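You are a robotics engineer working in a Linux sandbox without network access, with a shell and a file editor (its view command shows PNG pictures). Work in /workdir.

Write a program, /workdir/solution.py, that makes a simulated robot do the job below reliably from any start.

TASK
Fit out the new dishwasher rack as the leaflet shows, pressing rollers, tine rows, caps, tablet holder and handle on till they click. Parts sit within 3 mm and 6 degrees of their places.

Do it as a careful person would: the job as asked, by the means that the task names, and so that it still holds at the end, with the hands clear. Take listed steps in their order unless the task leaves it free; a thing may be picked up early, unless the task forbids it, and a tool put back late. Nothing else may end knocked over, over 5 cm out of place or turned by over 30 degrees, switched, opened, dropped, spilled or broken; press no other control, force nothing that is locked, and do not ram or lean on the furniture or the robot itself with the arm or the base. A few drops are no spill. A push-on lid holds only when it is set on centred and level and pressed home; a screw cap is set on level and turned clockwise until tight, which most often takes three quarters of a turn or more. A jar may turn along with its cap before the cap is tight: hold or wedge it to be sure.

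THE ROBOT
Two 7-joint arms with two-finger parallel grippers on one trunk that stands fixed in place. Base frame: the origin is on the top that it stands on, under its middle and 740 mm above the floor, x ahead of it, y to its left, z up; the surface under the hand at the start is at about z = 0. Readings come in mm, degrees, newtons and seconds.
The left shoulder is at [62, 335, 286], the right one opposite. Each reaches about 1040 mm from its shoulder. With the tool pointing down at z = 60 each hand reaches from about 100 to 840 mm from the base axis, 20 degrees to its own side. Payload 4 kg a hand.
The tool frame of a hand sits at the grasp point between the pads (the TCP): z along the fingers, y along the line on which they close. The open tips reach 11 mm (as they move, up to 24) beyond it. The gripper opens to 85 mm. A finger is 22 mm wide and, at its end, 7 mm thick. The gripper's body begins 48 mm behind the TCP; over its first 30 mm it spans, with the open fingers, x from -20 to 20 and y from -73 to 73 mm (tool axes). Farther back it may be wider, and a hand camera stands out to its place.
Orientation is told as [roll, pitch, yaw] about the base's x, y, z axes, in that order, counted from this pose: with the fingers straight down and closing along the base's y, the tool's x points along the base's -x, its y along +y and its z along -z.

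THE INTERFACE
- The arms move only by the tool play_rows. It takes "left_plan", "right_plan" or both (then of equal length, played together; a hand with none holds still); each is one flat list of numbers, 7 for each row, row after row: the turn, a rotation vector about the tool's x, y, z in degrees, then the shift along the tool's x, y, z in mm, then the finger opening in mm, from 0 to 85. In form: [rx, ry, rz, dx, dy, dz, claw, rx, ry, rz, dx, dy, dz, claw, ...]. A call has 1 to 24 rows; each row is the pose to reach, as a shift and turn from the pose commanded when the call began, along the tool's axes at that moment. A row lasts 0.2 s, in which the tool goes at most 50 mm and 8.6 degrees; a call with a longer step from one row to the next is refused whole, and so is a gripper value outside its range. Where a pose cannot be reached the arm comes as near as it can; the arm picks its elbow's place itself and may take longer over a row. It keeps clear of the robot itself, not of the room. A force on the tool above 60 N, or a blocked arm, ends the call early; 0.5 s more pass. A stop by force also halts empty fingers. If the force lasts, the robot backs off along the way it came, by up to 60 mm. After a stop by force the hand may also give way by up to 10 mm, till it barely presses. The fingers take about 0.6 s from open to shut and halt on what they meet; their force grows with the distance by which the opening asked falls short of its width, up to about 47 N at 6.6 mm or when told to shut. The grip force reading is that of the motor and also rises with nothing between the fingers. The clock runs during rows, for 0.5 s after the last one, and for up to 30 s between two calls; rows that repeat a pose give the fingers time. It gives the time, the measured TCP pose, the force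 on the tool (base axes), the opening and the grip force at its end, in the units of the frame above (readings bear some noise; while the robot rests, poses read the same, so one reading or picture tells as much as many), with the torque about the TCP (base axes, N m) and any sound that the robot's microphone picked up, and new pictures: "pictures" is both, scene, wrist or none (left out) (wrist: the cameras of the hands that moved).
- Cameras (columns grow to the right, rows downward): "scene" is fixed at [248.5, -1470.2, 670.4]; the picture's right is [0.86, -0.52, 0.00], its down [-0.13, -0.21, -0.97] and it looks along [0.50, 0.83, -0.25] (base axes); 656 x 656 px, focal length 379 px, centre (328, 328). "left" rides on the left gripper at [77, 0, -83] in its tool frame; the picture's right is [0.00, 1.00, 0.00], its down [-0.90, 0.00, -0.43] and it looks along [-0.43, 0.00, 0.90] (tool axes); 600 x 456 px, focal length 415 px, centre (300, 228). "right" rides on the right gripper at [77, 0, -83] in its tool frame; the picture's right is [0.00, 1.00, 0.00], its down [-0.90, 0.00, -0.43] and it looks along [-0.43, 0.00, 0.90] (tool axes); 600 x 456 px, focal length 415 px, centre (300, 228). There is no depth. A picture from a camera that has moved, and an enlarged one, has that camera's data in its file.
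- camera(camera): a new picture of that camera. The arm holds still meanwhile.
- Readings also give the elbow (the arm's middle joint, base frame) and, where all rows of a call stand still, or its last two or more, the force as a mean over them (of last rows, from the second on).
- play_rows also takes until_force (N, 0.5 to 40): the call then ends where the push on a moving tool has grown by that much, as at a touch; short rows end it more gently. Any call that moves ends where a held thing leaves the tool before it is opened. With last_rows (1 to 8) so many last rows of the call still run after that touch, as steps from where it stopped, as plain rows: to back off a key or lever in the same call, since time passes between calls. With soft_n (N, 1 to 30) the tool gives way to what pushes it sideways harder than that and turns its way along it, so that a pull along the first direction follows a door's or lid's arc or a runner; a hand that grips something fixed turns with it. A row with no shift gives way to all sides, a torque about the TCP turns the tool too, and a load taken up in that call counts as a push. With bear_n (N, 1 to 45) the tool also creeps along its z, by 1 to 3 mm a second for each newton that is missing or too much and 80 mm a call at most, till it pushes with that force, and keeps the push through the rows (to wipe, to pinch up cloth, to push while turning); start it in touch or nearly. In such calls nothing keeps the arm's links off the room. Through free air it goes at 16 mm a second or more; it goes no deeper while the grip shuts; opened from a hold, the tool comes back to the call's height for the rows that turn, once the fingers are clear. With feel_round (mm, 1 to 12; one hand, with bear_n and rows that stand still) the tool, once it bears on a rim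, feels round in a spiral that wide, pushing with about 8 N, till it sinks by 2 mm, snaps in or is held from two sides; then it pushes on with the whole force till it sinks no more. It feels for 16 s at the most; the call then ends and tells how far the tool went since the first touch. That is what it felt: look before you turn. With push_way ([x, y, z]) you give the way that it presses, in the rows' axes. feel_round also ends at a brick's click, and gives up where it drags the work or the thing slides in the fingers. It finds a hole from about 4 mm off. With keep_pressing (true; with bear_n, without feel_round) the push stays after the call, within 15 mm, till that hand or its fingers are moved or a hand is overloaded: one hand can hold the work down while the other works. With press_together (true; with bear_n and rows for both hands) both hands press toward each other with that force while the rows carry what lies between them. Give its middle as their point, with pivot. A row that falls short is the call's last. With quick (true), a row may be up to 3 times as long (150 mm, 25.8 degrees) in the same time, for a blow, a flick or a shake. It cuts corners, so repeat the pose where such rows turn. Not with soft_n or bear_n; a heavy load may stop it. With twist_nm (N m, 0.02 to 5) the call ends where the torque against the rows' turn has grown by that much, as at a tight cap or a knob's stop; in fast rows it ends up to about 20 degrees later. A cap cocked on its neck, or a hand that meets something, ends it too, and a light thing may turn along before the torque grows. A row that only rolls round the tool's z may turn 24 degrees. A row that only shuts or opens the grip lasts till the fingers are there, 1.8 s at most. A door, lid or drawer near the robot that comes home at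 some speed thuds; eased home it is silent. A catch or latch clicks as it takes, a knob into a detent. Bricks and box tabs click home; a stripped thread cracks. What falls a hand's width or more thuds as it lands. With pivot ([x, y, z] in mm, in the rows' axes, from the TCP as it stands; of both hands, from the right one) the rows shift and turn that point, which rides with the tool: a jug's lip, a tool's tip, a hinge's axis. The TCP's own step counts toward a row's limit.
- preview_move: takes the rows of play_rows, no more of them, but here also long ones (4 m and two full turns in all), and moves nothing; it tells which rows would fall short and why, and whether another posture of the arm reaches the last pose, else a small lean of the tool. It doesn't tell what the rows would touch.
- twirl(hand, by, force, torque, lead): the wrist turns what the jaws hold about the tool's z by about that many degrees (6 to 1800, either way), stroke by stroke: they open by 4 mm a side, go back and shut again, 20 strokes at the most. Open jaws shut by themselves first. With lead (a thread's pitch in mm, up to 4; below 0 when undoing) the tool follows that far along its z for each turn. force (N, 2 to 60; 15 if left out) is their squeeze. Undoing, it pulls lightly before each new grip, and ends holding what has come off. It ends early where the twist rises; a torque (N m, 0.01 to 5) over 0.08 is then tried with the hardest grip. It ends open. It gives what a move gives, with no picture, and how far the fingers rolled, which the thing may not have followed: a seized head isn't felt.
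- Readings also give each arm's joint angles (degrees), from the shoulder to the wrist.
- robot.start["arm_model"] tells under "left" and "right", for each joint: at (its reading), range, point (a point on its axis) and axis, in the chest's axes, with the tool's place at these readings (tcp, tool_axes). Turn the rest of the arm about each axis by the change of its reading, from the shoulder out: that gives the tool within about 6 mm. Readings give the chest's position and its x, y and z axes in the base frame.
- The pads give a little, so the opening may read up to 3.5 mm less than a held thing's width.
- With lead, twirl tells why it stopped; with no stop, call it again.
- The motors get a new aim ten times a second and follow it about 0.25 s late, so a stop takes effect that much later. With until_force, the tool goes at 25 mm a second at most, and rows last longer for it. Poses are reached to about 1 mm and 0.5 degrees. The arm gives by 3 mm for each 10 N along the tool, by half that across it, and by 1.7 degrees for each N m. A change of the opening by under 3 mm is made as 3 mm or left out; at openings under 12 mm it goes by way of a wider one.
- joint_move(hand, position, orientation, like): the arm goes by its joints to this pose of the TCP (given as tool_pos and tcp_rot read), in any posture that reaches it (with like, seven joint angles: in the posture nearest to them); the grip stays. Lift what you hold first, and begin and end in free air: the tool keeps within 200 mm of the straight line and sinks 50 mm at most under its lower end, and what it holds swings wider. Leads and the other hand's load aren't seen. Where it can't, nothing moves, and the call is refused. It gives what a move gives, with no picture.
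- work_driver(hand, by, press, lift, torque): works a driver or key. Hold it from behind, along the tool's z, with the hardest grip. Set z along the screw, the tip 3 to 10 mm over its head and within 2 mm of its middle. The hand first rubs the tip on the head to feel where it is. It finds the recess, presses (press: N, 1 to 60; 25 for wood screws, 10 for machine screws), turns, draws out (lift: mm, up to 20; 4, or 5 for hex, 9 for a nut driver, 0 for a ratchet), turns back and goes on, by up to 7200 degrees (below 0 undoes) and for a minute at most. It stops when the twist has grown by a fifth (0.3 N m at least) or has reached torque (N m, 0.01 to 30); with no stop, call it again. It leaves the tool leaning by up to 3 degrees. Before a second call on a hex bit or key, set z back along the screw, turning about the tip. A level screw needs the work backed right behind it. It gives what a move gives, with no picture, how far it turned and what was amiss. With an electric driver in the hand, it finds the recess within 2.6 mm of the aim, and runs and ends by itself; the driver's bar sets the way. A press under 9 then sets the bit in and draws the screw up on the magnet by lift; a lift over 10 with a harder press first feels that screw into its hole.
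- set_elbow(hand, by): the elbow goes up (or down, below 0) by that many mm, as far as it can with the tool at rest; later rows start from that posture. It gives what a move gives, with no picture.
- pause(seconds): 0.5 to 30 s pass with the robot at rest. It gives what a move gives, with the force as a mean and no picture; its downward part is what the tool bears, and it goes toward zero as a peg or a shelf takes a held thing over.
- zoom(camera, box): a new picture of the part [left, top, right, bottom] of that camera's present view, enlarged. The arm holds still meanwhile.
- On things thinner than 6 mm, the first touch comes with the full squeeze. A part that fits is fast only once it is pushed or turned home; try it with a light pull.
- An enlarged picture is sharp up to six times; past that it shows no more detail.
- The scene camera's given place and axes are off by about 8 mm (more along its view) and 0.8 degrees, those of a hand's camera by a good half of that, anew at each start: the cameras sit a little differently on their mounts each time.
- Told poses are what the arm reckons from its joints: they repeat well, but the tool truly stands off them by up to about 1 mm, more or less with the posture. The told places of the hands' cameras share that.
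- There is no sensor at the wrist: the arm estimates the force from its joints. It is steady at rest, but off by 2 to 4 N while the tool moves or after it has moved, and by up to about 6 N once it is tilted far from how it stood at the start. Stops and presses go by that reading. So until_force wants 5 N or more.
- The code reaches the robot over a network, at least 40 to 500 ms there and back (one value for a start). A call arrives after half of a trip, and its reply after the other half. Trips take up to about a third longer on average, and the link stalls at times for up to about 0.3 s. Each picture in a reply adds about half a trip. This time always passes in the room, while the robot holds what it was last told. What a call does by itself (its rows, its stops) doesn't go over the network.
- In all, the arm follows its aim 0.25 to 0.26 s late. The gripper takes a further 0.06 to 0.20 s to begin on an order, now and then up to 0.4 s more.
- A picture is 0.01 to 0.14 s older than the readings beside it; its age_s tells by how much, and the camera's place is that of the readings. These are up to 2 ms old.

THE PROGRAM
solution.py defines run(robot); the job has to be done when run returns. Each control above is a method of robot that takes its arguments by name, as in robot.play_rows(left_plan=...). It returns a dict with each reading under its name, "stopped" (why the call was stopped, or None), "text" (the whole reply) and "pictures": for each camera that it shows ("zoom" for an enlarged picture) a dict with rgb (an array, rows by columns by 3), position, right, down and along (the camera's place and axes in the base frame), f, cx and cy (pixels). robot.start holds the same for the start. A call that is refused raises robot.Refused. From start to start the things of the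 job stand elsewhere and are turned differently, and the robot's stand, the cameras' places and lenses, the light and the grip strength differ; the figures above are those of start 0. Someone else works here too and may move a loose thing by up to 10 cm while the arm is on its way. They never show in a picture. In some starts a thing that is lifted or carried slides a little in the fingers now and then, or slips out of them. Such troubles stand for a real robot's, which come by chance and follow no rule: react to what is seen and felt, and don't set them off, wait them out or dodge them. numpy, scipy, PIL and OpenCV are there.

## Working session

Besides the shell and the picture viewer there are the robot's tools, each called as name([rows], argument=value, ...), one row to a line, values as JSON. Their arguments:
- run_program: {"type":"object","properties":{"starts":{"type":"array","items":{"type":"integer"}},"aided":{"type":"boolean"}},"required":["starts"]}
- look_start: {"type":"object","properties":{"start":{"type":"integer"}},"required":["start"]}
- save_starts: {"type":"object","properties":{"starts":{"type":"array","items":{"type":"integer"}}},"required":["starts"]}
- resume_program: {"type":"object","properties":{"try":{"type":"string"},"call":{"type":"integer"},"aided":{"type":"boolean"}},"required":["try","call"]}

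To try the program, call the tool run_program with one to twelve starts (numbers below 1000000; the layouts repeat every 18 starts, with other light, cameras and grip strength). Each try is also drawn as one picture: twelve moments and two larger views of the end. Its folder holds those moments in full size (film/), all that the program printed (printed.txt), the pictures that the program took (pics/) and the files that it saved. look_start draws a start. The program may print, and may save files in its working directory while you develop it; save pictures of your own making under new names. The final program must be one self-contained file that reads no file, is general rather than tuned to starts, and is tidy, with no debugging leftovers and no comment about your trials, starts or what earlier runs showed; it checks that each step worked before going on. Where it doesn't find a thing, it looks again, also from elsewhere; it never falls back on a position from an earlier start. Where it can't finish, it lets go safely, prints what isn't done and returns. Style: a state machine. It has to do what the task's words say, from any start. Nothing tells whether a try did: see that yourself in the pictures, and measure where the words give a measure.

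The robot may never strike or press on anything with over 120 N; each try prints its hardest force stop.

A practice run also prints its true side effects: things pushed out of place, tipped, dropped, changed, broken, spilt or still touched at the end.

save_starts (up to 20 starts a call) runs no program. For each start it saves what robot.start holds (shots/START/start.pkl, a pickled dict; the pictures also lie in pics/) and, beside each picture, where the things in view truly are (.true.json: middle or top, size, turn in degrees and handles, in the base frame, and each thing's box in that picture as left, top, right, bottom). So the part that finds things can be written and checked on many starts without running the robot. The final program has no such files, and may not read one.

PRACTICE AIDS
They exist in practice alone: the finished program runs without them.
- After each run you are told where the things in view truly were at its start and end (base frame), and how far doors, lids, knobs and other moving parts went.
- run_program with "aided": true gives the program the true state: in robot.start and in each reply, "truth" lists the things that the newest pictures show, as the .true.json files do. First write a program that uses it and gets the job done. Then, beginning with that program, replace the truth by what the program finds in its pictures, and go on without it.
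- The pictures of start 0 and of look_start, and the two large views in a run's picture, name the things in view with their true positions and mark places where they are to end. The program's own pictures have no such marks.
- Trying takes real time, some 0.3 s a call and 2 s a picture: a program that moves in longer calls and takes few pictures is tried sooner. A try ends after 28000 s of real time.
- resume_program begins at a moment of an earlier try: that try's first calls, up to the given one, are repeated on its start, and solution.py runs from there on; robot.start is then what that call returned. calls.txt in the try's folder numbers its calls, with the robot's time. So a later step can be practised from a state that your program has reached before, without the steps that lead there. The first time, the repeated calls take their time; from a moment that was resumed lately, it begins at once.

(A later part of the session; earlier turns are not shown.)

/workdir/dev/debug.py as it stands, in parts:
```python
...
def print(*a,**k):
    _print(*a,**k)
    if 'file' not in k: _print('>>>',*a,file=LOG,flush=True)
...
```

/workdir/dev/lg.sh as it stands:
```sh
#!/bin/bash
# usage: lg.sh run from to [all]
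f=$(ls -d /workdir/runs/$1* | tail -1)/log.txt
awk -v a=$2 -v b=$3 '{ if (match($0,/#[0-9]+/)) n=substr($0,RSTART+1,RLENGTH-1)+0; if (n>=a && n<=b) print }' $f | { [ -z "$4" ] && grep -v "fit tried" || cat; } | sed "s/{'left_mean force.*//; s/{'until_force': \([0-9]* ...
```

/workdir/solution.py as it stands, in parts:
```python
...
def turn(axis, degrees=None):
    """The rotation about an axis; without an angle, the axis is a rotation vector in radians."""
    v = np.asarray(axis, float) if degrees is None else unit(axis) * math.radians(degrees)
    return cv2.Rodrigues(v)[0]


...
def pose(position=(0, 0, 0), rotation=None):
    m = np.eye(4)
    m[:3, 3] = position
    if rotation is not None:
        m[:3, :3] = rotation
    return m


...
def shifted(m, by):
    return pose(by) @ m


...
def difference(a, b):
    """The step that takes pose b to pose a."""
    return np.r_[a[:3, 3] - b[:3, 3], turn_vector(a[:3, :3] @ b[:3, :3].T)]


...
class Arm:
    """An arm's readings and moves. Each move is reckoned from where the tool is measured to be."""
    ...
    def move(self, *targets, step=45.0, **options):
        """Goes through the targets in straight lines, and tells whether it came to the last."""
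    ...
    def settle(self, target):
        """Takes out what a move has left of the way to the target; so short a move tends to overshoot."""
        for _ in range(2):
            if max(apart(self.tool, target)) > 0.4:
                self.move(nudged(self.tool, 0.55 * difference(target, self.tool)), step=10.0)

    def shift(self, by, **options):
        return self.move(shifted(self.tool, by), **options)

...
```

resume_program(try="018_start4", call=43, aided=true)

```text
start 4: the program ran to its end; ended at 215 s after 69 calls; force stops 0; side effects: rk cup is still touched; picture: runs/019_start4/film.png
truly, at the start (base frame, mm): wire rack frame middle [517.0, 381.0, 44.0], turned 126.0 degrees; cutlery holder middle [667.0, 516.0, 35.0], turned 45.0 degrees; cutlery divider middle [727.0, 575.0, 45.0], turned 45.0 degrees; tine row middle [371.0, -11.0, 30.0], turned 45.0 degrees; tine row middle [334.0, 26.0, 30.0], turned 45.0 degrees; tine row middle [298.0, 63.0, 30.0], turned 45.0 degrees; tine row middle [237.0, 124.0, 12.0], turned 108.0 degrees; rack handle middle [339.0, 293.0, 9.0], turned -43.0 degrees; roller clip middle [767.0, 397.0, 21.0], turned 45.0 degrees; roller clip middle [806.0, 436.0, 21.0], turned 45.0 degrees; roller clip middle [845.0, 475.0, 21.0], turned 45.0 degrees; roller clip middle [884.0, 513.0, 21.0], turned 45.0 degrees; prong cap middle [467.0, 95.0, 11.0], turned -48.0 degrees; prong cap middle [318.0, 185.0, 11.0], turned -108.0 degrees; prong cap middle [482.0, 72.0, 11.0], turned -144.0 degrees; prong cap middle [415.0, 140.0, 11.0], turned -11.0 degrees
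truly, at the end (base frame, mm): wire rack frame middle [517.0, 383.0, 44.0], turned 126.0 degrees; cutlery holder middle [667.0, 516.0, 35.0], turned 45.0 degrees; cutlery divider middle [727.0, 575.0, 45.0], turned 45.0 degrees; tine row middle [371.0, -11.0, 30.0], turned 45.0 degrees; tine row middle [334.0, 26.0, 30.0], turned 45.0 degrees; tine row middle [298.0, 63.0, 30.0], turned 45.0 degrees; tine row middle [237.0, 124.0, 12.0], turned 108.0 degrees; rack handle middle [339.0, 293.0, 9.0], turned -43.0 degrees; roller clip middle [767.0, 397.0, 21.0], turned 45.0 degrees; roller clip middle [806.0, 436.0, 21.0], turned 45.0 degrees; roller clip middle [845.0, 475.0, 21.0], turned 45.0 degrees; roller clip middle [884.0, 513.0, 21.0], turned 45.0 degrees; parts tray middle [760.0, 524.0, 6.0], turned 45.0 degrees; leaflet middle [246.0, 570.0, 133.0], turned 42.0 degrees; brown carton front bottom flap middle [697.0, 625.0, -228.0], turned to -0.0 degrees (shut 90.0, open 0.0); parts tray middle [311.0, 92.0, 6.0], turned 45.0 degrees
truly, parts that move: brown carton front bottom flap turns from 90 (shut) to 0 (open) degrees: -0 at the start, -0 to -0 on the way, -0 at the end
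(0, 0) from [0. 0. 0.] to [ 0.   0.1 -4.4] dF [-0.1  0.4  0.9]
(-0.7, 0) from [-1.1  0.7 -0.4] to [-0.7  0.3 -4.6] dF [ 1.3 -0.7  1.1]
(-1.4, 0) from [-0.8  0.5  0. ] to [-0.6  0.4 -4.8] dF [-0.9  0.4 -0.6]
(-2.1, 0) from [-2.  -0.4  0. ] to [-1.5  0.1 -3.5] dF [1.2 1.1 1.8]
(-2.8, 0) from [-2.7  0.3  0. ] to [-2.3  0.  -3.5] dF [ 1.7  1.4 -0.6]
(0.7, 0) from [ 0.3  0.2 -0.1] to [ 1.1 -0.4 -3.2] dF [ 1.8  2.6 -1.2]
(1.4, 0) from [ 1.  -0.2 -0.3] to [ 1.8 -0.7 -3.3] dF [-0.4 -0.3  0.6]
(2.1, 0) from [ 1.7 -0.4 -0.3] to [ 2.2  0.2 -3.1] dF [ 1.1 -0.7  1.8]
(-1, -2.1) from [-0.4 -1.1 -0.2] to [-1.1 -0.8 -4.6] dF [ 1.6  1.4 -0.5]
(-1, -1.4) from [-0.8 -0.9  0. ] to [-0.9 -1.5 -4.5] dF [0.2 0.1 1.6]
(-1, -0.7) from [-0.7 -0.2  0.4] to [-0.7 -0.6 -4.6] dF [-1.2  0.2  0.6]
(-1, 0.7) from [-1.1  0.9  0. ] to [-0.7  0.5 -4.3] dF [1.6 0.2 0.7]
(-1, 1.4) from [-1.3  1.5  0.4] to [-1.   1.1 -5. ] dF [ 0.4  1.  -0.7]
(-1, 2.1) from [-0.6  2.1  0. ] to [-0.3  2.1 -4.6] dF [ 0.5 -2.5  0. ]
(-1, 2.8) from [-1.1  2.3  0.1] to [-0.9  2.4 -4.1] dF [ 1.2 -0.3  2.2]
```

```bash
cd /workdir && cat > dev/x1.py <<'EOF'
np.set_printoptions(precision=1,suppress=True,linewidth=200)
class A(Arm):
    def read(s,r): Arm.read(s,r); s.tq=np.array(r['left_torque'])
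def run(robot):
    a=A(robot,'left'); a.gap=29.0
    t0=a.tool.copy()
    for off in ((-.5,.3,0),):
        t=shifted(t0,off); a.move(t,step=5.0); a.settle(t)
        f0=a.force; q0=a.tq
        a.move(shifted(a.tool,-14*Z),step=1.0,until_force=6.0)
        def show(k): print(k,difference(a.tool,t0)*[1,1,1,57.3,57.3,57.3],'dF',a.force-f0,'dT',(a.tq-q0)*1000,a.heard,a.width)
        show('touch')
        for k in range(14):
            give=0.15*(Z+a.tool[2,2]*a.tool[:3,2])
            a.shift(-4*give+0.1*(a.force-f0)*[1,1,0]); show(k)
            if a.heard: break
    robot.camera(camera='left')
EOF
cat src/*.py dev/x1.py > solution.py
```

```text
(no output)
```

resume_program(try="018_start4", call=43, aided=false)

```text
start 4: the program ran to its end; ended at 135 s after 19 calls; force stops 0; side effects: rk cup is still touched; picture: runs/020_start4/film.png
truly, at the start (base frame, mm): wire rack frame middle [517.0, 381.0, 44.0], turned 126.0 degrees; cutlery holder middle [667.0, 516.0, 35.0], turned 45.0 degrees; cutlery divider middle [727.0, 575.0, 45.0], turned 45.0 degrees; tine row middle [371.0, -11.0, 30.0], turned 45.0 degrees; tine row middle [334.0, 26.0, 30.0], turned 45.0 degrees; tine row middle [298.0, 63.0, 30.0], turned 45.0 degrees; tine row middle [237.0, 124.0, 12.0], turned 108.0 degrees; rack handle middle [339.0, 293.0, 9.0], turned -43.0 degrees; roller clip middle [767.0, 397.0, 21.0], turned 45.0 degrees; roller clip middle [806.0, 436.0, 21.0], turned 45.0 degrees; roller clip middle [845.0, 475.0, 21.0], turned 45.0 degrees; roller clip middle [884.0, 513.0, 21.0], turned 45.0 degrees; prong cap middle [467.0, 95.0, 11.0], turned -48.0 degrees; prong cap middle [318.0, 185.0, 11.0], turned -108.0 degrees; prong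 cap middle [482.0, 72.0, 11.0], turned -144.0 degrees; prong cap middle [415.0, 140.0, 11.0], turned -11.0 degrees
truly, at the end (base frame, mm): wire rack frame middle [517.0, 380.0, 44.0], turned 126.0 degrees; cutlery holder middle [667.0, 516.0, 35.0], turned 45.0 degrees; cutlery divider middle [727.0, 575.0, 45.0], turned 45.0 degrees; tine row middle [371.0, -11.0, 30.0], turned 45.0 degrees; tine row middle [334.0, 26.0, 30.0], turned 45.0 degrees; tine row middle [298.0, 63.0, 30.0], turned 45.0 degrees; tine row middle [237.0, 124.0, 12.0], turned 108.0 degrees; rack handle middle [339.0, 293.0, 9.0], turned -43.0 degrees; roller clip middle [767.0, 397.0, 21.0], turned 45.0 degrees; roller clip middle [806.0, 436.0, 21.0], turned 45.0 degrees; roller clip middle [845.0, 475.0, 21.0], turned 45.0 degrees; roller clip middle [884.0, 513.0, 21.0], turned 45.0 degrees; tablet holder middle [511.0, 489.0, 29.0], turned 159.0 degrees; parts tray middle [760.0, 524.0, 6.0], turned 45.0 degrees; leaflet middle [246.0, 570.0, 133.0], turned 42.0 degrees; brown carton front bottom flap middle [697.0, 625.0, -228.0], turned to -0.0 degrees (shut 90.0, open 0.0)
truly, parts that move: brown carton front bottom flap turns from 90 (shut) to 0 (open) degrees: -0 at the start, -0 to -0 on the way, -0 at the end
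touch [-0.3  0.6 -4.5  0.2 -0.   0. ] dF [-0.4  0.6  0.8] dT [ 20.  20. -70.]  36.7
0 [-0.3  0.6 -4.5  0.2 -0.1  0. ] dF [-0.8  0.5  2.8] dT [ 30.  30. -50.]  36.7
1 [-0.3  0.8 -4.5 -0.1 -0.1  0.1] dF [-1.3 -0.9  3.6] dT [220.  40. -10.]  36.7
2 [-0.3  0.7 -4.5 -0.1 -0.1  0.1] dF [-1.1 -0.7  3.7] dT [220.  50. -10.]  36.7
3 [-0.3  0.8 -4.7 -0.1 -0.1  0.1] dF [-1.1 -2.8  5.6] dT [200.  30. -20.]  36.7
4 [-0.3  0.8 -4.9 -0.1 -0.2 -0. ] dF [-1.  -3.2  7.9] dT [190. 100.  30.]  36.7
5 [-0.5  0.4 -5.1 -0.  -0.2 -0. ] dF [-1.5 -3.2 10. ] dT [230.  90.  30.]  36.7
6 [-0.5  0.4 -5.1 -0.  -0.2 -0. ] dF [-1.5 -3.2  9.9] dT [230. 100.  20.]  36.7
7 [-0.5  0.4 -5.3  0.1 -0.2 -0. ] dF [-2.  -3.3 12. ] dT [270.  90.  30.]  36.7
8 [-0.5  0.3 -5.6  0.2 -0.2  0.1] dF [-2.4 -3.6 14.2] dT [300. 100.  40.]  36.7
9 [-0.3  0.4 -5.8  0.3 -0.2  0.1] dF [-2.8 -3.9 16.2] dT [340. 100.  40.]  36.7
10 [-0.5  0.4 -5.8  0.3 -0.5  0.1] dF [-0.7 -2.6 15.9] dT [360.  50.  30.]  36.7
11 [-0.5  0.3 -5.9  0.4 -0.5  0.2] dF [-1.  -2.9 18. ] dT [390.  40.  20.]  36.7
12 [-0.6  0.4 -6.7  0.3 -0.5  0.1] dF [-2.3 -3.5 18.9] dT [330.  50. -60.]  36.7
13 [-0.6  0.3 -6.8  0.5 -0.6  0.1] dF [-1.8 -2.4 19.8] dT [390.  40. -60.]  36.7
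```

```bash
cd /workdir && cat > dev/x1.py <<'EOF'
np.set_printoptions(precision=1,suppress=True,linewidth=200)
class A(Arm):
    def read(s,r): Arm.read(s,r); s.tq=np.array(r['left_torque'])
def run(robot):
    a=A(robot,'left'); a.gap=29.0
    t0=a.tool.copy()
    def tr():
        T=robot.camera(camera='left')['truth']; T=T['things'] if isinstance(T,dict) else T
        print([(t['name'][:4],t['centre'],t['tilt'],t['foot_top_z']) for t in T if 'tablet' in t['name'] or 'frame' in t['name']])
    t=shifted(t0,(-.5,.3,0)); a.move(t,step=5.0); a.settle(t)
    f0=a.force; q0=a.tq
    a.move(shifted(a.tool,-14*Z),step=1.0,until_force=6.0)
    def show(k): print(k,difference(a.tool,t0)*[1,1,1,57.3,57.3,57.3],'dF',a.force-f0,'dT',(a.tq-q0)*1000,a.heard,a.width)
    show('touch'); tr()
    a.shift(-4*Z); show('push')
    peg=np.array([511,489,18.])
    for ax,ang in ((X,2),(X,-4),(X,2),(Y,2),(Y,-4),(Y,2)):
        a.move(pose(peg)@pose(rotation=turn(ax,ang))@pose(-peg)@a.tool); show((ax,ang))
    tr()
    for k in range(5):
        a.shift(-1.5*Z+0.1*(a.force-f0)*[1,1,0]); show(k)
        if a.heard: break
    tr()
EOF
cat src/*.py dev/x1.py > solution.py
```

```text
(no output)
```

resume_program(try="018_start4", call=43, aided=true)

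```text
start 4: the program ran to its end; ended at 133 s after 19 calls; force stops 0; side effects: rk cup is still touched; picture: runs/021_start4/film.png
truly, at the start (base frame, mm): wire rack frame middle [517.0, 381.0, 44.0], turned 126.0 degrees; cutlery holder middle [667.0, 516.0, 35.0], turned 45.0 degrees; cutlery divider middle [727.0, 575.0, 45.0], turned 45.0 degrees; tine row middle [371.0, -11.0, 30.0], turned 45.0 degrees; tine row middle [334.0, 26.0, 30.0], turned 45.0 degrees; tine row middle [298.0, 63.0, 30.0], turned 45.0 degrees; tine row middle [237.0, 124.0, 12.0], turned 108.0 degrees; rack handle middle [339.0, 293.0, 9.0], turned -43.0 degrees; roller clip middle [767.0, 397.0, 21.0], turned 45.0 degrees; roller clip middle [806.0, 436.0, 21.0], turned 45.0 degrees; roller clip middle [845.0, 475.0, 21.0], turned 45.0 degrees; roller clip middle [884.0, 513.0, 21.0], turned 45.0 degrees; prong cap middle [467.0, 95.0, 11.0], turned -48.0 degrees; prong cap middle [318.0, 185.0, 11.0], turned -108.0 degrees; prong cap middle [482.0, 72.0, 11.0], turned -144.0 degrees; prong cap middle [415.0, 140.0, 11.0], turned -11.0 degrees
truly, at the end (base frame, mm): wire rack frame middle [517.0, 380.0, 44.0], turned 126.0 degrees; cutlery holder middle [667.0, 516.0, 35.0], turned 45.0 degrees; cutlery divider middle [727.0, 575.0, 45.0], turned 45.0 degrees; tine row middle [371.0, -11.0, 30.0], turned 45.0 degrees; tine row middle [334.0, 26.0, 30.0], turned 45.0 degrees; tine row middle [298.0, 63.0, 30.0], turned 45.0 degrees; tine row middle [237.0, 124.0, 12.0], turned 108.0 degrees; rack handle middle [339.0, 293.0, 9.0], turned -43.0 degrees; roller clip middle [767.0, 397.0, 21.0], turned 45.0 degrees; roller clip middle [806.0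, 436.0, 21.0], turned 45.0 degrees; roller clip middle [845.0, 475.0, 21.0], turned 45.0 degrees; roller clip middle [884.0, 513.0, 21.0], turned 45.0 degrees; tablet holder middle [511.0, 489.0, 29.0], turned 159.0 degrees; parts tray middle [760.0, 524.0, 6.0], turned 45.0 degrees; leaflet middle [246.0, 570.0, 133.0], turned 42.0 degrees; brown carton front bottom flap middle [697.0, 625.0, -228.0], turned to -0.0 degrees (shut 90.0, open 0.0)
truly, parts that move: brown carton front bottom flap turns from 90 (shut) to 0 (open) degrees: -0 at the start, -0 to -0 on the way, -0 at the end
touch [-0.3  0.6 -4.5  0.2 -0.   0. ] dF [-0.4  0.6  0.8] dT [ 20.  20. -70.]  36.7
[('wire', [517.0, 380.0, 44.0], 0, [0.0, 88.0]), ('tabl', [511.0, 489.0, 31.0], 3, [16.0, 46.0])]
push [-0.3  0.5 -5.   0.4 -0.1  0. ] dF [-1.9 -0.4  7.8] dT [130.  50. -30.]  36.7
(array([1., 0., 0.]), 2) [-0.2 -0.9 -5.7  2.3  0.   0.2] dF [-0.4  0.7  7.8] dT [ 30. -10. -30.]  36.7
(array([1., 0., 0.]), -4) [-0.3  1.3 -4.6 -1.8 -0.1  0. ] dF [-1.1 -1.1  7. ] dT [ 140.  140. -160.]  36.7
(array([1., 0., 0.]), 2) [-0.4  0.6 -5.1  0.1 -0.1 -0.1] dF [0.1 0.8 6.1] dT [110. 220.  80.]  36.7
(array([0., 1., 0.]), 2) [ 0.7  0.3 -5.1  0.4  1.7 -0.1] dF [0.7 1.5 6.2] dT [-50.  90. -70.]  36.7
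(array([0., 1., 0.]), -4) [-1.3  0.5 -5.3  0.  -2.1 -0.1] dF [-0.7  0.5  6.8] dT [ -20.  -30. -230.]  36.7
(array([0., 1., 0.]), 2) [-0.1  0.4 -5.3  0.2 -0.2 -0. ] dF [-0.1  1.2  5.6] dT [-40.  60. -80.]  36.7
[('wire', [517.0, 380.0, 44.0], 0, [0.0, 88.0]), ('tabl', [511.0, 489.0, 30.0], 3, [15.0, 45.0])]
0 [-0.1  0.4 -5.3  0.3 -0.2 -0.1] dF [-0.2  0.9  7.4] dT [-50.  70. -80.]  36.7
1 [-0.1  0.3 -5.4  0.5 -0.1  0. ] dF [-2.8  0.1 11.7] dT [  80.   90. -100.]  36.7
2 [-0.1  0.3 -5.5  0.5 -0.3 -0. ] dF [-1.8 -0.2 13.4] dT [  90.   50. -110.]  36.7
3 [-0.5  0.1 -5.9  0.7 -0.4  0. ] dF [-2.5 -0.8 17.3] dT [ 140.   60. -100.]  36.7
4 [-0.6  0.4 -6.6  0.7 -0.4  0.1] dF [-2.2 -0.9 18.4] dT [150. 140. -40.]  36.7
[('wire', [517.0, 380.0, 44.0], 0, [0.0, 88.0]), ('tabl', [511.0, 489.0, 29.0], 3, [14.0, 44.0])]
```

```bash
cd /workdir && dev/lg.sh 018_start4 66 306 | grep -E "fit (held|grasp|level|follow)|plan|bear|TOUCH|off goal" | sed 's/{.bear_n.*n=2/FEEL/; s/tablet holder//; s/ at\[.*//' | awk '{ if ($2=="held") {h++; if (h%2==0) next}; print }' | cut -c1-110 | head -75
```

```text
 fit level  sup 0.98 n176 d[ 0. 0. 0. -0. -0. -0.]
 fit level  sup 0.98 n176 d[ 0. -0. -0.4 0.1 0. 0. ]
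 plan S0.6 h0 7u/0>7u/0 g46,44 part-in-tool [ 2.5 0. 15.5] pick [ 249.2 -129.2 28.7] place [510.3 484.9 38.9]
 fit grasp  sup 0.96 n72 d[-0.3 -0. 0.6 0.5 0.2 -0. ]
 fit held  sup 0.90 n78 d[ 0.1 0.1 -0.8 0.3 0.3 0.2]
 fit follow_rack rack sup 0.87 n341 d[-1.8 -0.2 -0.1 -0.1 -0.1 0.2]
 fit held  sup 0.90 n78 d[ 0.2 0.1 -0.8 0.4 0.4 0.2]
 fit follow_rack rack sup 0.83 n187 d[-0. -0.3 0.4 -0.1 -0. -0. ]
 #87 play u7 n=11 p[508.3 484.4 45.7] F[ 2.4 -0.8 -1.3] w37.9/32 TOUCH row 7
 #88 play FEEL p[507.5 485. 44.6] F[-2.1 0.1 9.7] w37.9/32 {'the left tool we
 #89 play u7 n=8 p[507.7 484.9 44.7] F[-0.7 0.3 3. ] w37.9/33 TOUCH row 4
 #90 play FEEL p[507.8 486.2 44.8] F[-0.6 -2.8 8.1] w37.9/32 {'the left tool 
 #91 play u7 n=8 p[507.8 486.1 44.8] F[ 0.8 -0.9 -0.4] w37.9/32 TOUCH row 4
 #92 play FEEL p[507.5 485.2 44.7] F[ 2. -5.1 7.3] w37.9/32 {'the left tool 
 off goal [ -3.6 -5.9 85.2 177.9 -26.7 0.4]
 fit held  sup 0.92 n78 d[-0.4 -0.1 1.2 -0.1 -1.1 -0.1]
 fit level  sup 0.98 n176 d[ 0. -0. 0. -0. 0. 0.]
 fit level  sup 0.98 n176 d[-0. -0. -0.4 0. -0. 0. ]
 plan S0.6 h0 7u/0>7u/0 g46,44 part-in-tool [ 2.5 0. 21.8] pick [ 250. -129.4 34.9] place [508. 483.7 45.5]
 fit grasp  sup 0.96 n64 d[-0. -0.2 0.6 0.6 0.3 0. ]
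 fit held  sup 0.93 n59 d[ 0.6 0.1 -0.4 0.2 0.3 0.1]
 fit follow_rack rack sup 0.88 n382 d[-1.7 2.1 -0.1 -0.1 -0.1 0.8]
 fit held  sup 0.94 n59 d[ 0.7 0.2 -0.5 0.1 0.4 0.1]
 fit follow_rack rack sup 0.83 n234 d[-0.2 -0.1 0. -0.1 -0. 0. ]
 #129 play u7 n=11 p[504.9 485.1 52.4] F[ 3.3 -0.8 -0.8] w37.2/31 TOUCH row 6
 #130 play FEEL p[504.7 484.5 51.3] F[ 4. -3.2 7.4] w37.2/31 {'the left tool
 #131 play u7 n=8 p[504.1 484.4 51.5] F[ 1.4 -1.4 -0.4] w37.2/31 TOUCH row 4
 #132 play FEEL p[503.3 485. 50.8] F[ 0.7 -2.9 8.7] w36.7/31 {'the left tool
 #133 play u7 n=8 p[503.2 485. 50.8] F[ 4. -0.7 0.6] w36.7/31 TOUCH row 4
 #134 play FEEL p[502.2 484.6 50.1] F[ 2.6 -2.2 6.8] w36.7/31 {'the left tool
 off goal [-3.1 -0.3 56.1 -0.3 -0.6 0.4]
 fit held  sup 0.91 n59 d[ 0.4 0. -0.8 0.3 -0.7 0.2]
 fit level  sup 0.97 n176 d[-0. -0. 0. -0. 0. 0.]
 fit level  sup 0.97 n176 d[-0. -0. -0.1 0.1 -0. 0. ]
 plan S0.6 h0 7u/0>7u/0 g46,44 part-in-tool [ 2.5 0. 20.2] pick [ 250.6 -129.4 33.6] place [504.7 485.8 43.6]
 fit grasp  sup 0.96 n66 d[-0.3 -0.3 0.6 0.5 0.2 0. ]
 fit held  sup 0.93 n78 d[ 1.3 0.1 -0.9 0.1 0. 0. ]
 fit follow_rack rack sup 0.88 n401 d[ 3.5 4. 0.4 -0.1 -0.1 -0. ]
 fit held  sup 0.94 n77 d[ 1.4 0.2 -0.9 0. 0.1 0. ]
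 fit follow_rack rack sup 0.84 n223 d[-0.1 0. 0.3 -0.1 0. -0. ]
 #173 play u7 n=11 p[508.3 488.8 50.3] F[ 2.6 -1.5 -0.1] w37.9/39 TOUCH row 6
 #174 play FEEL p[507.5 489.2 49.3] F[ 1. -1.7 6.8] w37.9/39 {'the left tool
 #175 play u7 n=8 p[506.8 488.6 49.2] F[ 0.9 -0.7 0.2] w37.9/39 TOUCH row 4
 #176 play FEEL p[506.3 489.1 48.9] F[-0.8 -4. 9.5] w37.9/40 {'the left tool 
 #177 play u7 n=8 p[506.2 488.9 48.9] F[ 2.1 -3.1 1.9] w37.9/39 TOUCH row 4
 #178 play FEEL p[505.2 489.7 48.4] F[-0.7 -3.7 8. ] w37.9/40 {'the left too
 off goal [-1.7 1.8 55.8 0. -0. 0.4]
 fit held  sup 0.95 n76 d[ 0.1 0.2 -2. -0. -5.3 -0. ]
 fit level  sup 0.98 n176 d[ 0. 0. 0. -0. 0. -0.]
 fit level  sup 0.98 n176 d[-0. 0. -0.5 -0. -0. -0. ]
 plan S0.5 h0 0d/0>0u/0 g46,46 part-in-tool [-5. 0. 15.5] pick [476.2 171.5 29. ] place [508.1 489.9 39.6]
 fit grasp  sup 0.97 n88 d[ 0. 0.5 0.3 -0.2 -0.3 0. ]
 fit held  sup 0.94 n50 d[ 0.6 0.2 -0.8 -0.5 1.6 0. ]
 fit follow_rack rack sup 0.85 n356 d[-0.9 -1.1 -0. -0. 0.1 1.1]
 fit held  sup 0.85 n50 d[ 0.8 0.2 -1.1 -0. 0.3 0. ]
 fit follow_rack rack sup 0.82 n258 d[0.1 0. 0.1 0.1 0. 0.1]
 #216 play u7 n=11 p[505.3 488.8 46.3] F[ 1.3 -1.1 1.2] w37.2/34 TOUCH row 7
 #217 play FEEL p[504.8 489.5 45.1] F[-3. -0.2 9. ] w37.2/34 {'the left tool
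 #218 play u7 n=8 p[504.3 489.3 45.1] F[-0.3 -1.1 0.4] w37.2/34 TOUCH row 5
 #219 play FEEL p[502.9 489.6 45.2] F[-0.7 -3.3 8.8] w36.7/34 {'the left too
 #220 play u7 n=8 p[502.9 489.6 45.2] F[ 0.5 -2.2 0. ] w36.7/34 TOUCH row 4
 #221 play FEEL p[503.6 489. 45.2] F[ 5.1 -1. 8.4] w36.7/34 {'the left tool
 off goal [ -7.8 -9.3 83.8 178.7 -21. -0.6]
 fit held  sup 0.94 n52 d[-0.9 -0. 1.3 -0.1 -0.2 0. ]
 fit level  sup 0.95 n176 d[ 0. -0. 0. -0. 0. -0.]
 fit level  sup 0.95 n176 d[-0. 0. -0.2 -0. 0. -0. ]
 plan S0.5 h0 0u/0>0d/0 g46,46 part-in-tool [-5. 0. 18.6] pick [471.3 172.3 32.5] place [505. 488.5 43. ]
 fit grasp  sup 0.97 n88 d[ 0.3 -0. 0.4 0.3 -0.5 0. ]
 fit held  sup 0.92 n58 d[ 1. 0.4 -0.5 -0.7 1.6 0. ]
 fit follow_rack rack sup 0.86 n372 d[-4.4 1. 0.1 -0. 0.1 1.3]
 fit held  sup 0.88 n58 d[ 1.2 0.3 -0.9 -0.5 0.2 0. ]
 fit follow_rack rack sup 0.84 n274 d[-0.1 -0.2 0.1 0.1 0. 0.1]
 #259 play u7 n=11 p[498. 489.5 49.3] F[ 1.7 -0.7 -0.4] w37.9/40 TOUCH row 7
 #260 play FEEL p[497.4 489.8 48.4] F[-0.4 -4.4 5.3] w37.9/39 {'the left tool
 #261 play u7 n=8 p[497.3 489.7 48.4] F[ 1. -2.9 -0.6] w37.9/39 TOUCH row 4
```

```bash
cd /workdir && f() { dev/lg.sh $1 $2 $3 | sed -n '/== insert/,$p' | grep -vE "fit |camera" | sed 's/{.bear_n.*n=2/FEEL/; s/ play n=2//; s/{.the left tool went since the first touch.//' | cut -c1-90; }; f 018_start4 440 487; echo; f 018_start1 30 60 | head -22;  echo; f 018_start7 30 60 | head -22
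```

```text
== insert #446 t=1412 cpu=42
 #447 p[490. 478.3 53.7] F[ 2.8 1.7 -1.8] w37.9/40 
 #448 p[489.2 478.6 53.7] F[ 1.9 1.2 -0.8] w37.9/40 
 #449 p[489.2 478.6 53.6] F[ 1.9 1.2 -0.9] w37.9/39 
 #450 play u7 n=11 p[489.4 479. 47.6] F[2.9 1.3 0.3] w37.9/39 TOUCH row 8
 #451 play FEEL p[488.5 479.3 46.5] F[0.4 0. 7.8] w37.9/39 {'the left tool wen
 #452 play u7 n=6 p[488.2 479.1 46.5] F[ 2.9 -0.5 1.1] w37.9/40 TOUCH row 4
 #453 play FEEL p[488.4 478.4 46.3] F[ 2.6 -1.7 9.6] w37.9/39 {'the left tool 
 off goal [-0.9 0.1 3.9 -0.1 -0.6 0.1]
== press #453 t=1456 cpu=42
 #454 p[488.4 478.4 46.2] F[ 3. -1.8 11.2] w37.9/40 
 #455 p[488.3 478.4 46.2] F[ 2.5 -2. 13.3] w37.9/39 
 #456 p[488.4 478.4 46.2] F[ 1.3 -3.6 15.8] w37.9/39 
 #457 p[488.4 478.4 46.2] F[ 0.4 -4.1 19.8] w37.9/39 
 #458 p[488.2 478.4 45.6] F[ 0.1 -3.9 20.3] w37.9/39 
 #459 p[488.2 478.6 45.4] F[-0.7 -5.2 21.9] w37.9/40 
 #460 p[488.3 479.1 45. ] F[-0.5 -3.8 24.2] w37.9/40 
 #461 p[488.3 479.3 44.7] F[-0.6 -4. 26.2] w37.9/39 
 #462 p[488.3 479.4 44.7] F[ 3.6 -1.1 11.5] w37.9/39 
 #463 play n=1 p[488.2 479.4 44.6] F[2.3 2.6 0.1] w43.7/0 
 #464 play n=5 p[485. 481.3 63.7] F[1.9 0. 0.5] w43.7/0 
 #465 play n=3 p[488.6 479.7 104.5] F[ 3.3 0.8 -1. ] w43.7/0 
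 #466 play n=1 p[488.5 479.7 104.5] F[ 3.3 0.8 -0.9] w85.2/0 
== tamp #466 t=1474 cpu=42
 #467 play n=1 p[488.5 479.7 104.4] F[ 3.3 0.7 -1. ] w26.4/0 
 #468 play n=8 p[490.2 490.4 127.2] F[ 0.6 1.1 -0.1] w26.4/0 
 #469 play u7 n=8 p[489.7 490.6 92.9] F[2.9 0. 1.8] w26.4/0 
 #470 play u7 n=6 p[490.2 489.7 70.1] F[ 0.6 -2.3 1.6] w26.4/0 
 #471 play u7 n=10 p[490.3 490.1 66.3] F[ 1. -0.5 1.3] w26.4/0 TOUCH row 8
 #472 p[490.8 490. 66.2] F[ 0.5 -0.9 4.5] w26.4/1 
 #473 p[490.8 489.8 66.1] F[ 1.5 -1.7 6.6] w26.4/0 
 #474 p[490.8 489.7 65.9] F[ 0.5 -3.1 8.9] w26.4/1 
 #475 p[490.9 489.6 65.8] F[-0.5 -3.5 12.8] w26.9/2 
 #476 p[491.1 489.6 65.7] F[-1.1 -3.7 14.9] w26.9/2 
 #477 p[490.7 489.3 65.7] F[-2.7 -5.3 20.2] w23.5/6 
 #478 p[490.6 489.3 65.7] F[-2.3 -5. 21.9] w23.5/6 
 #479 p[490.7 489.2 65.6] F[-3.3 -5.4 25.9] w23.5/6 
 #480 p[490.7 489.2 65.6] F[-3.9 -5.5 27.8] w23.5/6 
 #481 p[490.8 489.2 65.5] F[-4.4 -5.6 29.6] w23.5/6 
 #482 p[490.6 489.1 61.6] F[-3.2 -5.5 26.8] w23.5/6 {'heard': 'snap'}
 #483 p[491.3 489.5 61.5] F[2.8 0.4 1.8] w25.7/0 {'stopped': 'stopped in row 2 (left hand)
 #484 play n=1 p[491.3 489.4 61.6] F[2.7 0.4 1.3] w25.7/0 
 #485 play n=5 p[491.5 489.5 86.6] F[1.3 1. 0. ] w25.7/0 
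 #486 play n=3 p[491.3 489.3 121.5] F[ 1.4 -1.1 0.7] w25.7/0 
 #487 play n=1 p[491.3 489.3 121.1] F[ 1.4 -1.1 0.8] w85.2/0 
== verify #487 t=1507 cpu=42
>>> fitted a tablet holder
 truth wire rack frame [-14. 109.3 -20.1] 0 mine 0 [0.0, 88.0]
== choose #487 t=1507 cpu=42
== inspect #487 t=1507 cpu=42

== insert #38 t=81 cpu=14
 #39 play n=3 p[591.9 396. 52.5] F[-0.5 -0.5 0.5] w37.5/40 
 #40 p[592. 396.1 53.7] F[-0.8 -0.4 0.1] w37.5/40 
 #41 p[592. 395.7 53.5] F[-0.8 -0.4 0.3] w37.5/40 
 #42 play u7 n=11 p[591.8 395.9 49.6] F[-1. 0.6 0.5] w37.5/40 TOUCH row 6
 #43 play FEEL p[591.6 394.8 46.9] F[3.5 0.7 7. ] w37.5/40 {'the left tool we
 #44 play u7 n=6 p[591.4 394.7 46.9] F[-0.6 0.7 0. ] w37.5/40 TOUCH row 4
 #45 play FEEL p[591.4 393.6 44.7] F[ 0.2 -4.7 9.4] w37.5/40 {'the left tool 
 off goal [-0.5 -2.2 2.3 -0.1 -1.5 0.3]
== press #45 t=122 cpu=14
 #46 p[591.5 393.6 44.7] F[-0.5 -5.5 11.1] w37.5/40 
 #47 p[591.4 393.6 44.7] F[-1.2 -5.4 13.1] w37.5/40 
 #48 p[591.4 393.6 44.6] F[-2.7 -5.5 16.6] w37.5/39 
 #49 p[591.4 393.6 44.6] F[-5.2 -5. 18.9] w37.5/40 
 #50 p[591.4 393.6 44.6] F[-6.1 -4.9 21. ] w37.5/39 
 #51 p[591.4 393.6 44.6] F[-7.2 -5.1 24.5] w37.5/40 
 #52 p[591.4 393.6 44.6] F[-0.6 -5.3 10.9] w37.5/40 
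 #53 play n=1 p[591.2 393.6 44.5] F[ 0.1 -0.8 -1.1] w46.5/0 
 #54 play n=5 p[589.1 397.7 62.5] F[ 0.3 0.3 -0.1] w46.5/0 
 #55 play n=3 p[590.8 393.8 104.5] F[0.8 1.2 1. ] w46.5/0 
 LINK 143 j[-25.9 37.2 -26.2 103.4 29.6 28.2 -17.9]
 #56 play n=1 p[590.7 393.8 104.3] F[0.7 1.2 0.9] w85.2/0 

== insert #40 t=96 cpu=13
 #41 play n=3 p[558.8 415.4 52.3] F[-0.2 -0.9 -1.5] w38.0/37 
 #42 p[558.8 415.2 53.5] F[-0.7 -1. -2.6] w38.0/37 
 #43 p[559.4 416. 52. ] F[-0.9 -0.8 -2.2] w38.0/37 
 #44 play u7 n=10 p[559.5 415.7 49.1] F[-1.5 -1.2 -1.1] w38.0/37 TOUCH row 6
 #45 play FEEL p[559.6 414.6 46.2] F[ 3.3 -0.9 3. ] w38.0/38 {'the left tool w
 #46 play u7 n=6 p[559.3 414.4 46.2] F[-1.6 -0.7 -3.9] w38.0/37 TOUCH row 4
 #47 play FEEL p[559.1 414.1 44.7] F[ 1.3 -4.1 6. ] w37.6/37 {'the left tool 
 off goal [-0.2 -1.3 2.9 -0.2 -2. -1.5]
== press #47 t=139 cpu=13
 #48 p[559. 414. 44.7] F[ 1.8 -4.3 7.7] w37.6/37 
 #49 p[559. 414. 44.7] F[-0.1 -4.2 10. ] w37.6/37 
 #50 p[559. 413.9 44.7] F[-1.3 -4.4 14. ] w37.6/37 
 #51 p[559. 413.9 44.7] F[-2.2 -4.5 16. ] w37.6/37 
 #52 p[559. 413.9 44.7] F[-2.8 -4.6 17.7] w37.6/37 
 #53 p[559. 413.9 44.6] F[-4.4 -5. 21.7] w37.6/37 
 #54 p[559.2 413.9 44.4] F[-6.8 -5.2 24.3] w37.6/37 
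 #55 p[559.2 413.9 44.3] F[-0.2 -3.7 10.6] w37.6/37 
 #56 play n=1 p[559.1 413.9 44.3] F[ 0.4 -1. -2.1] w46.8/0 
 #57 play n=5 p[556.1 415.4 62. ] F[ 0.4 -2.2 -3.5] w46.8/0 
 #58 play n=3 p[559.2 413.7 104.2] F[-0.5 -0.3 -4.7] w46.8/0 
 #59 play n=1 p[559.2 413.6 104. ] F[-0.6 -0.4 -4.6] w85.2/0 
```

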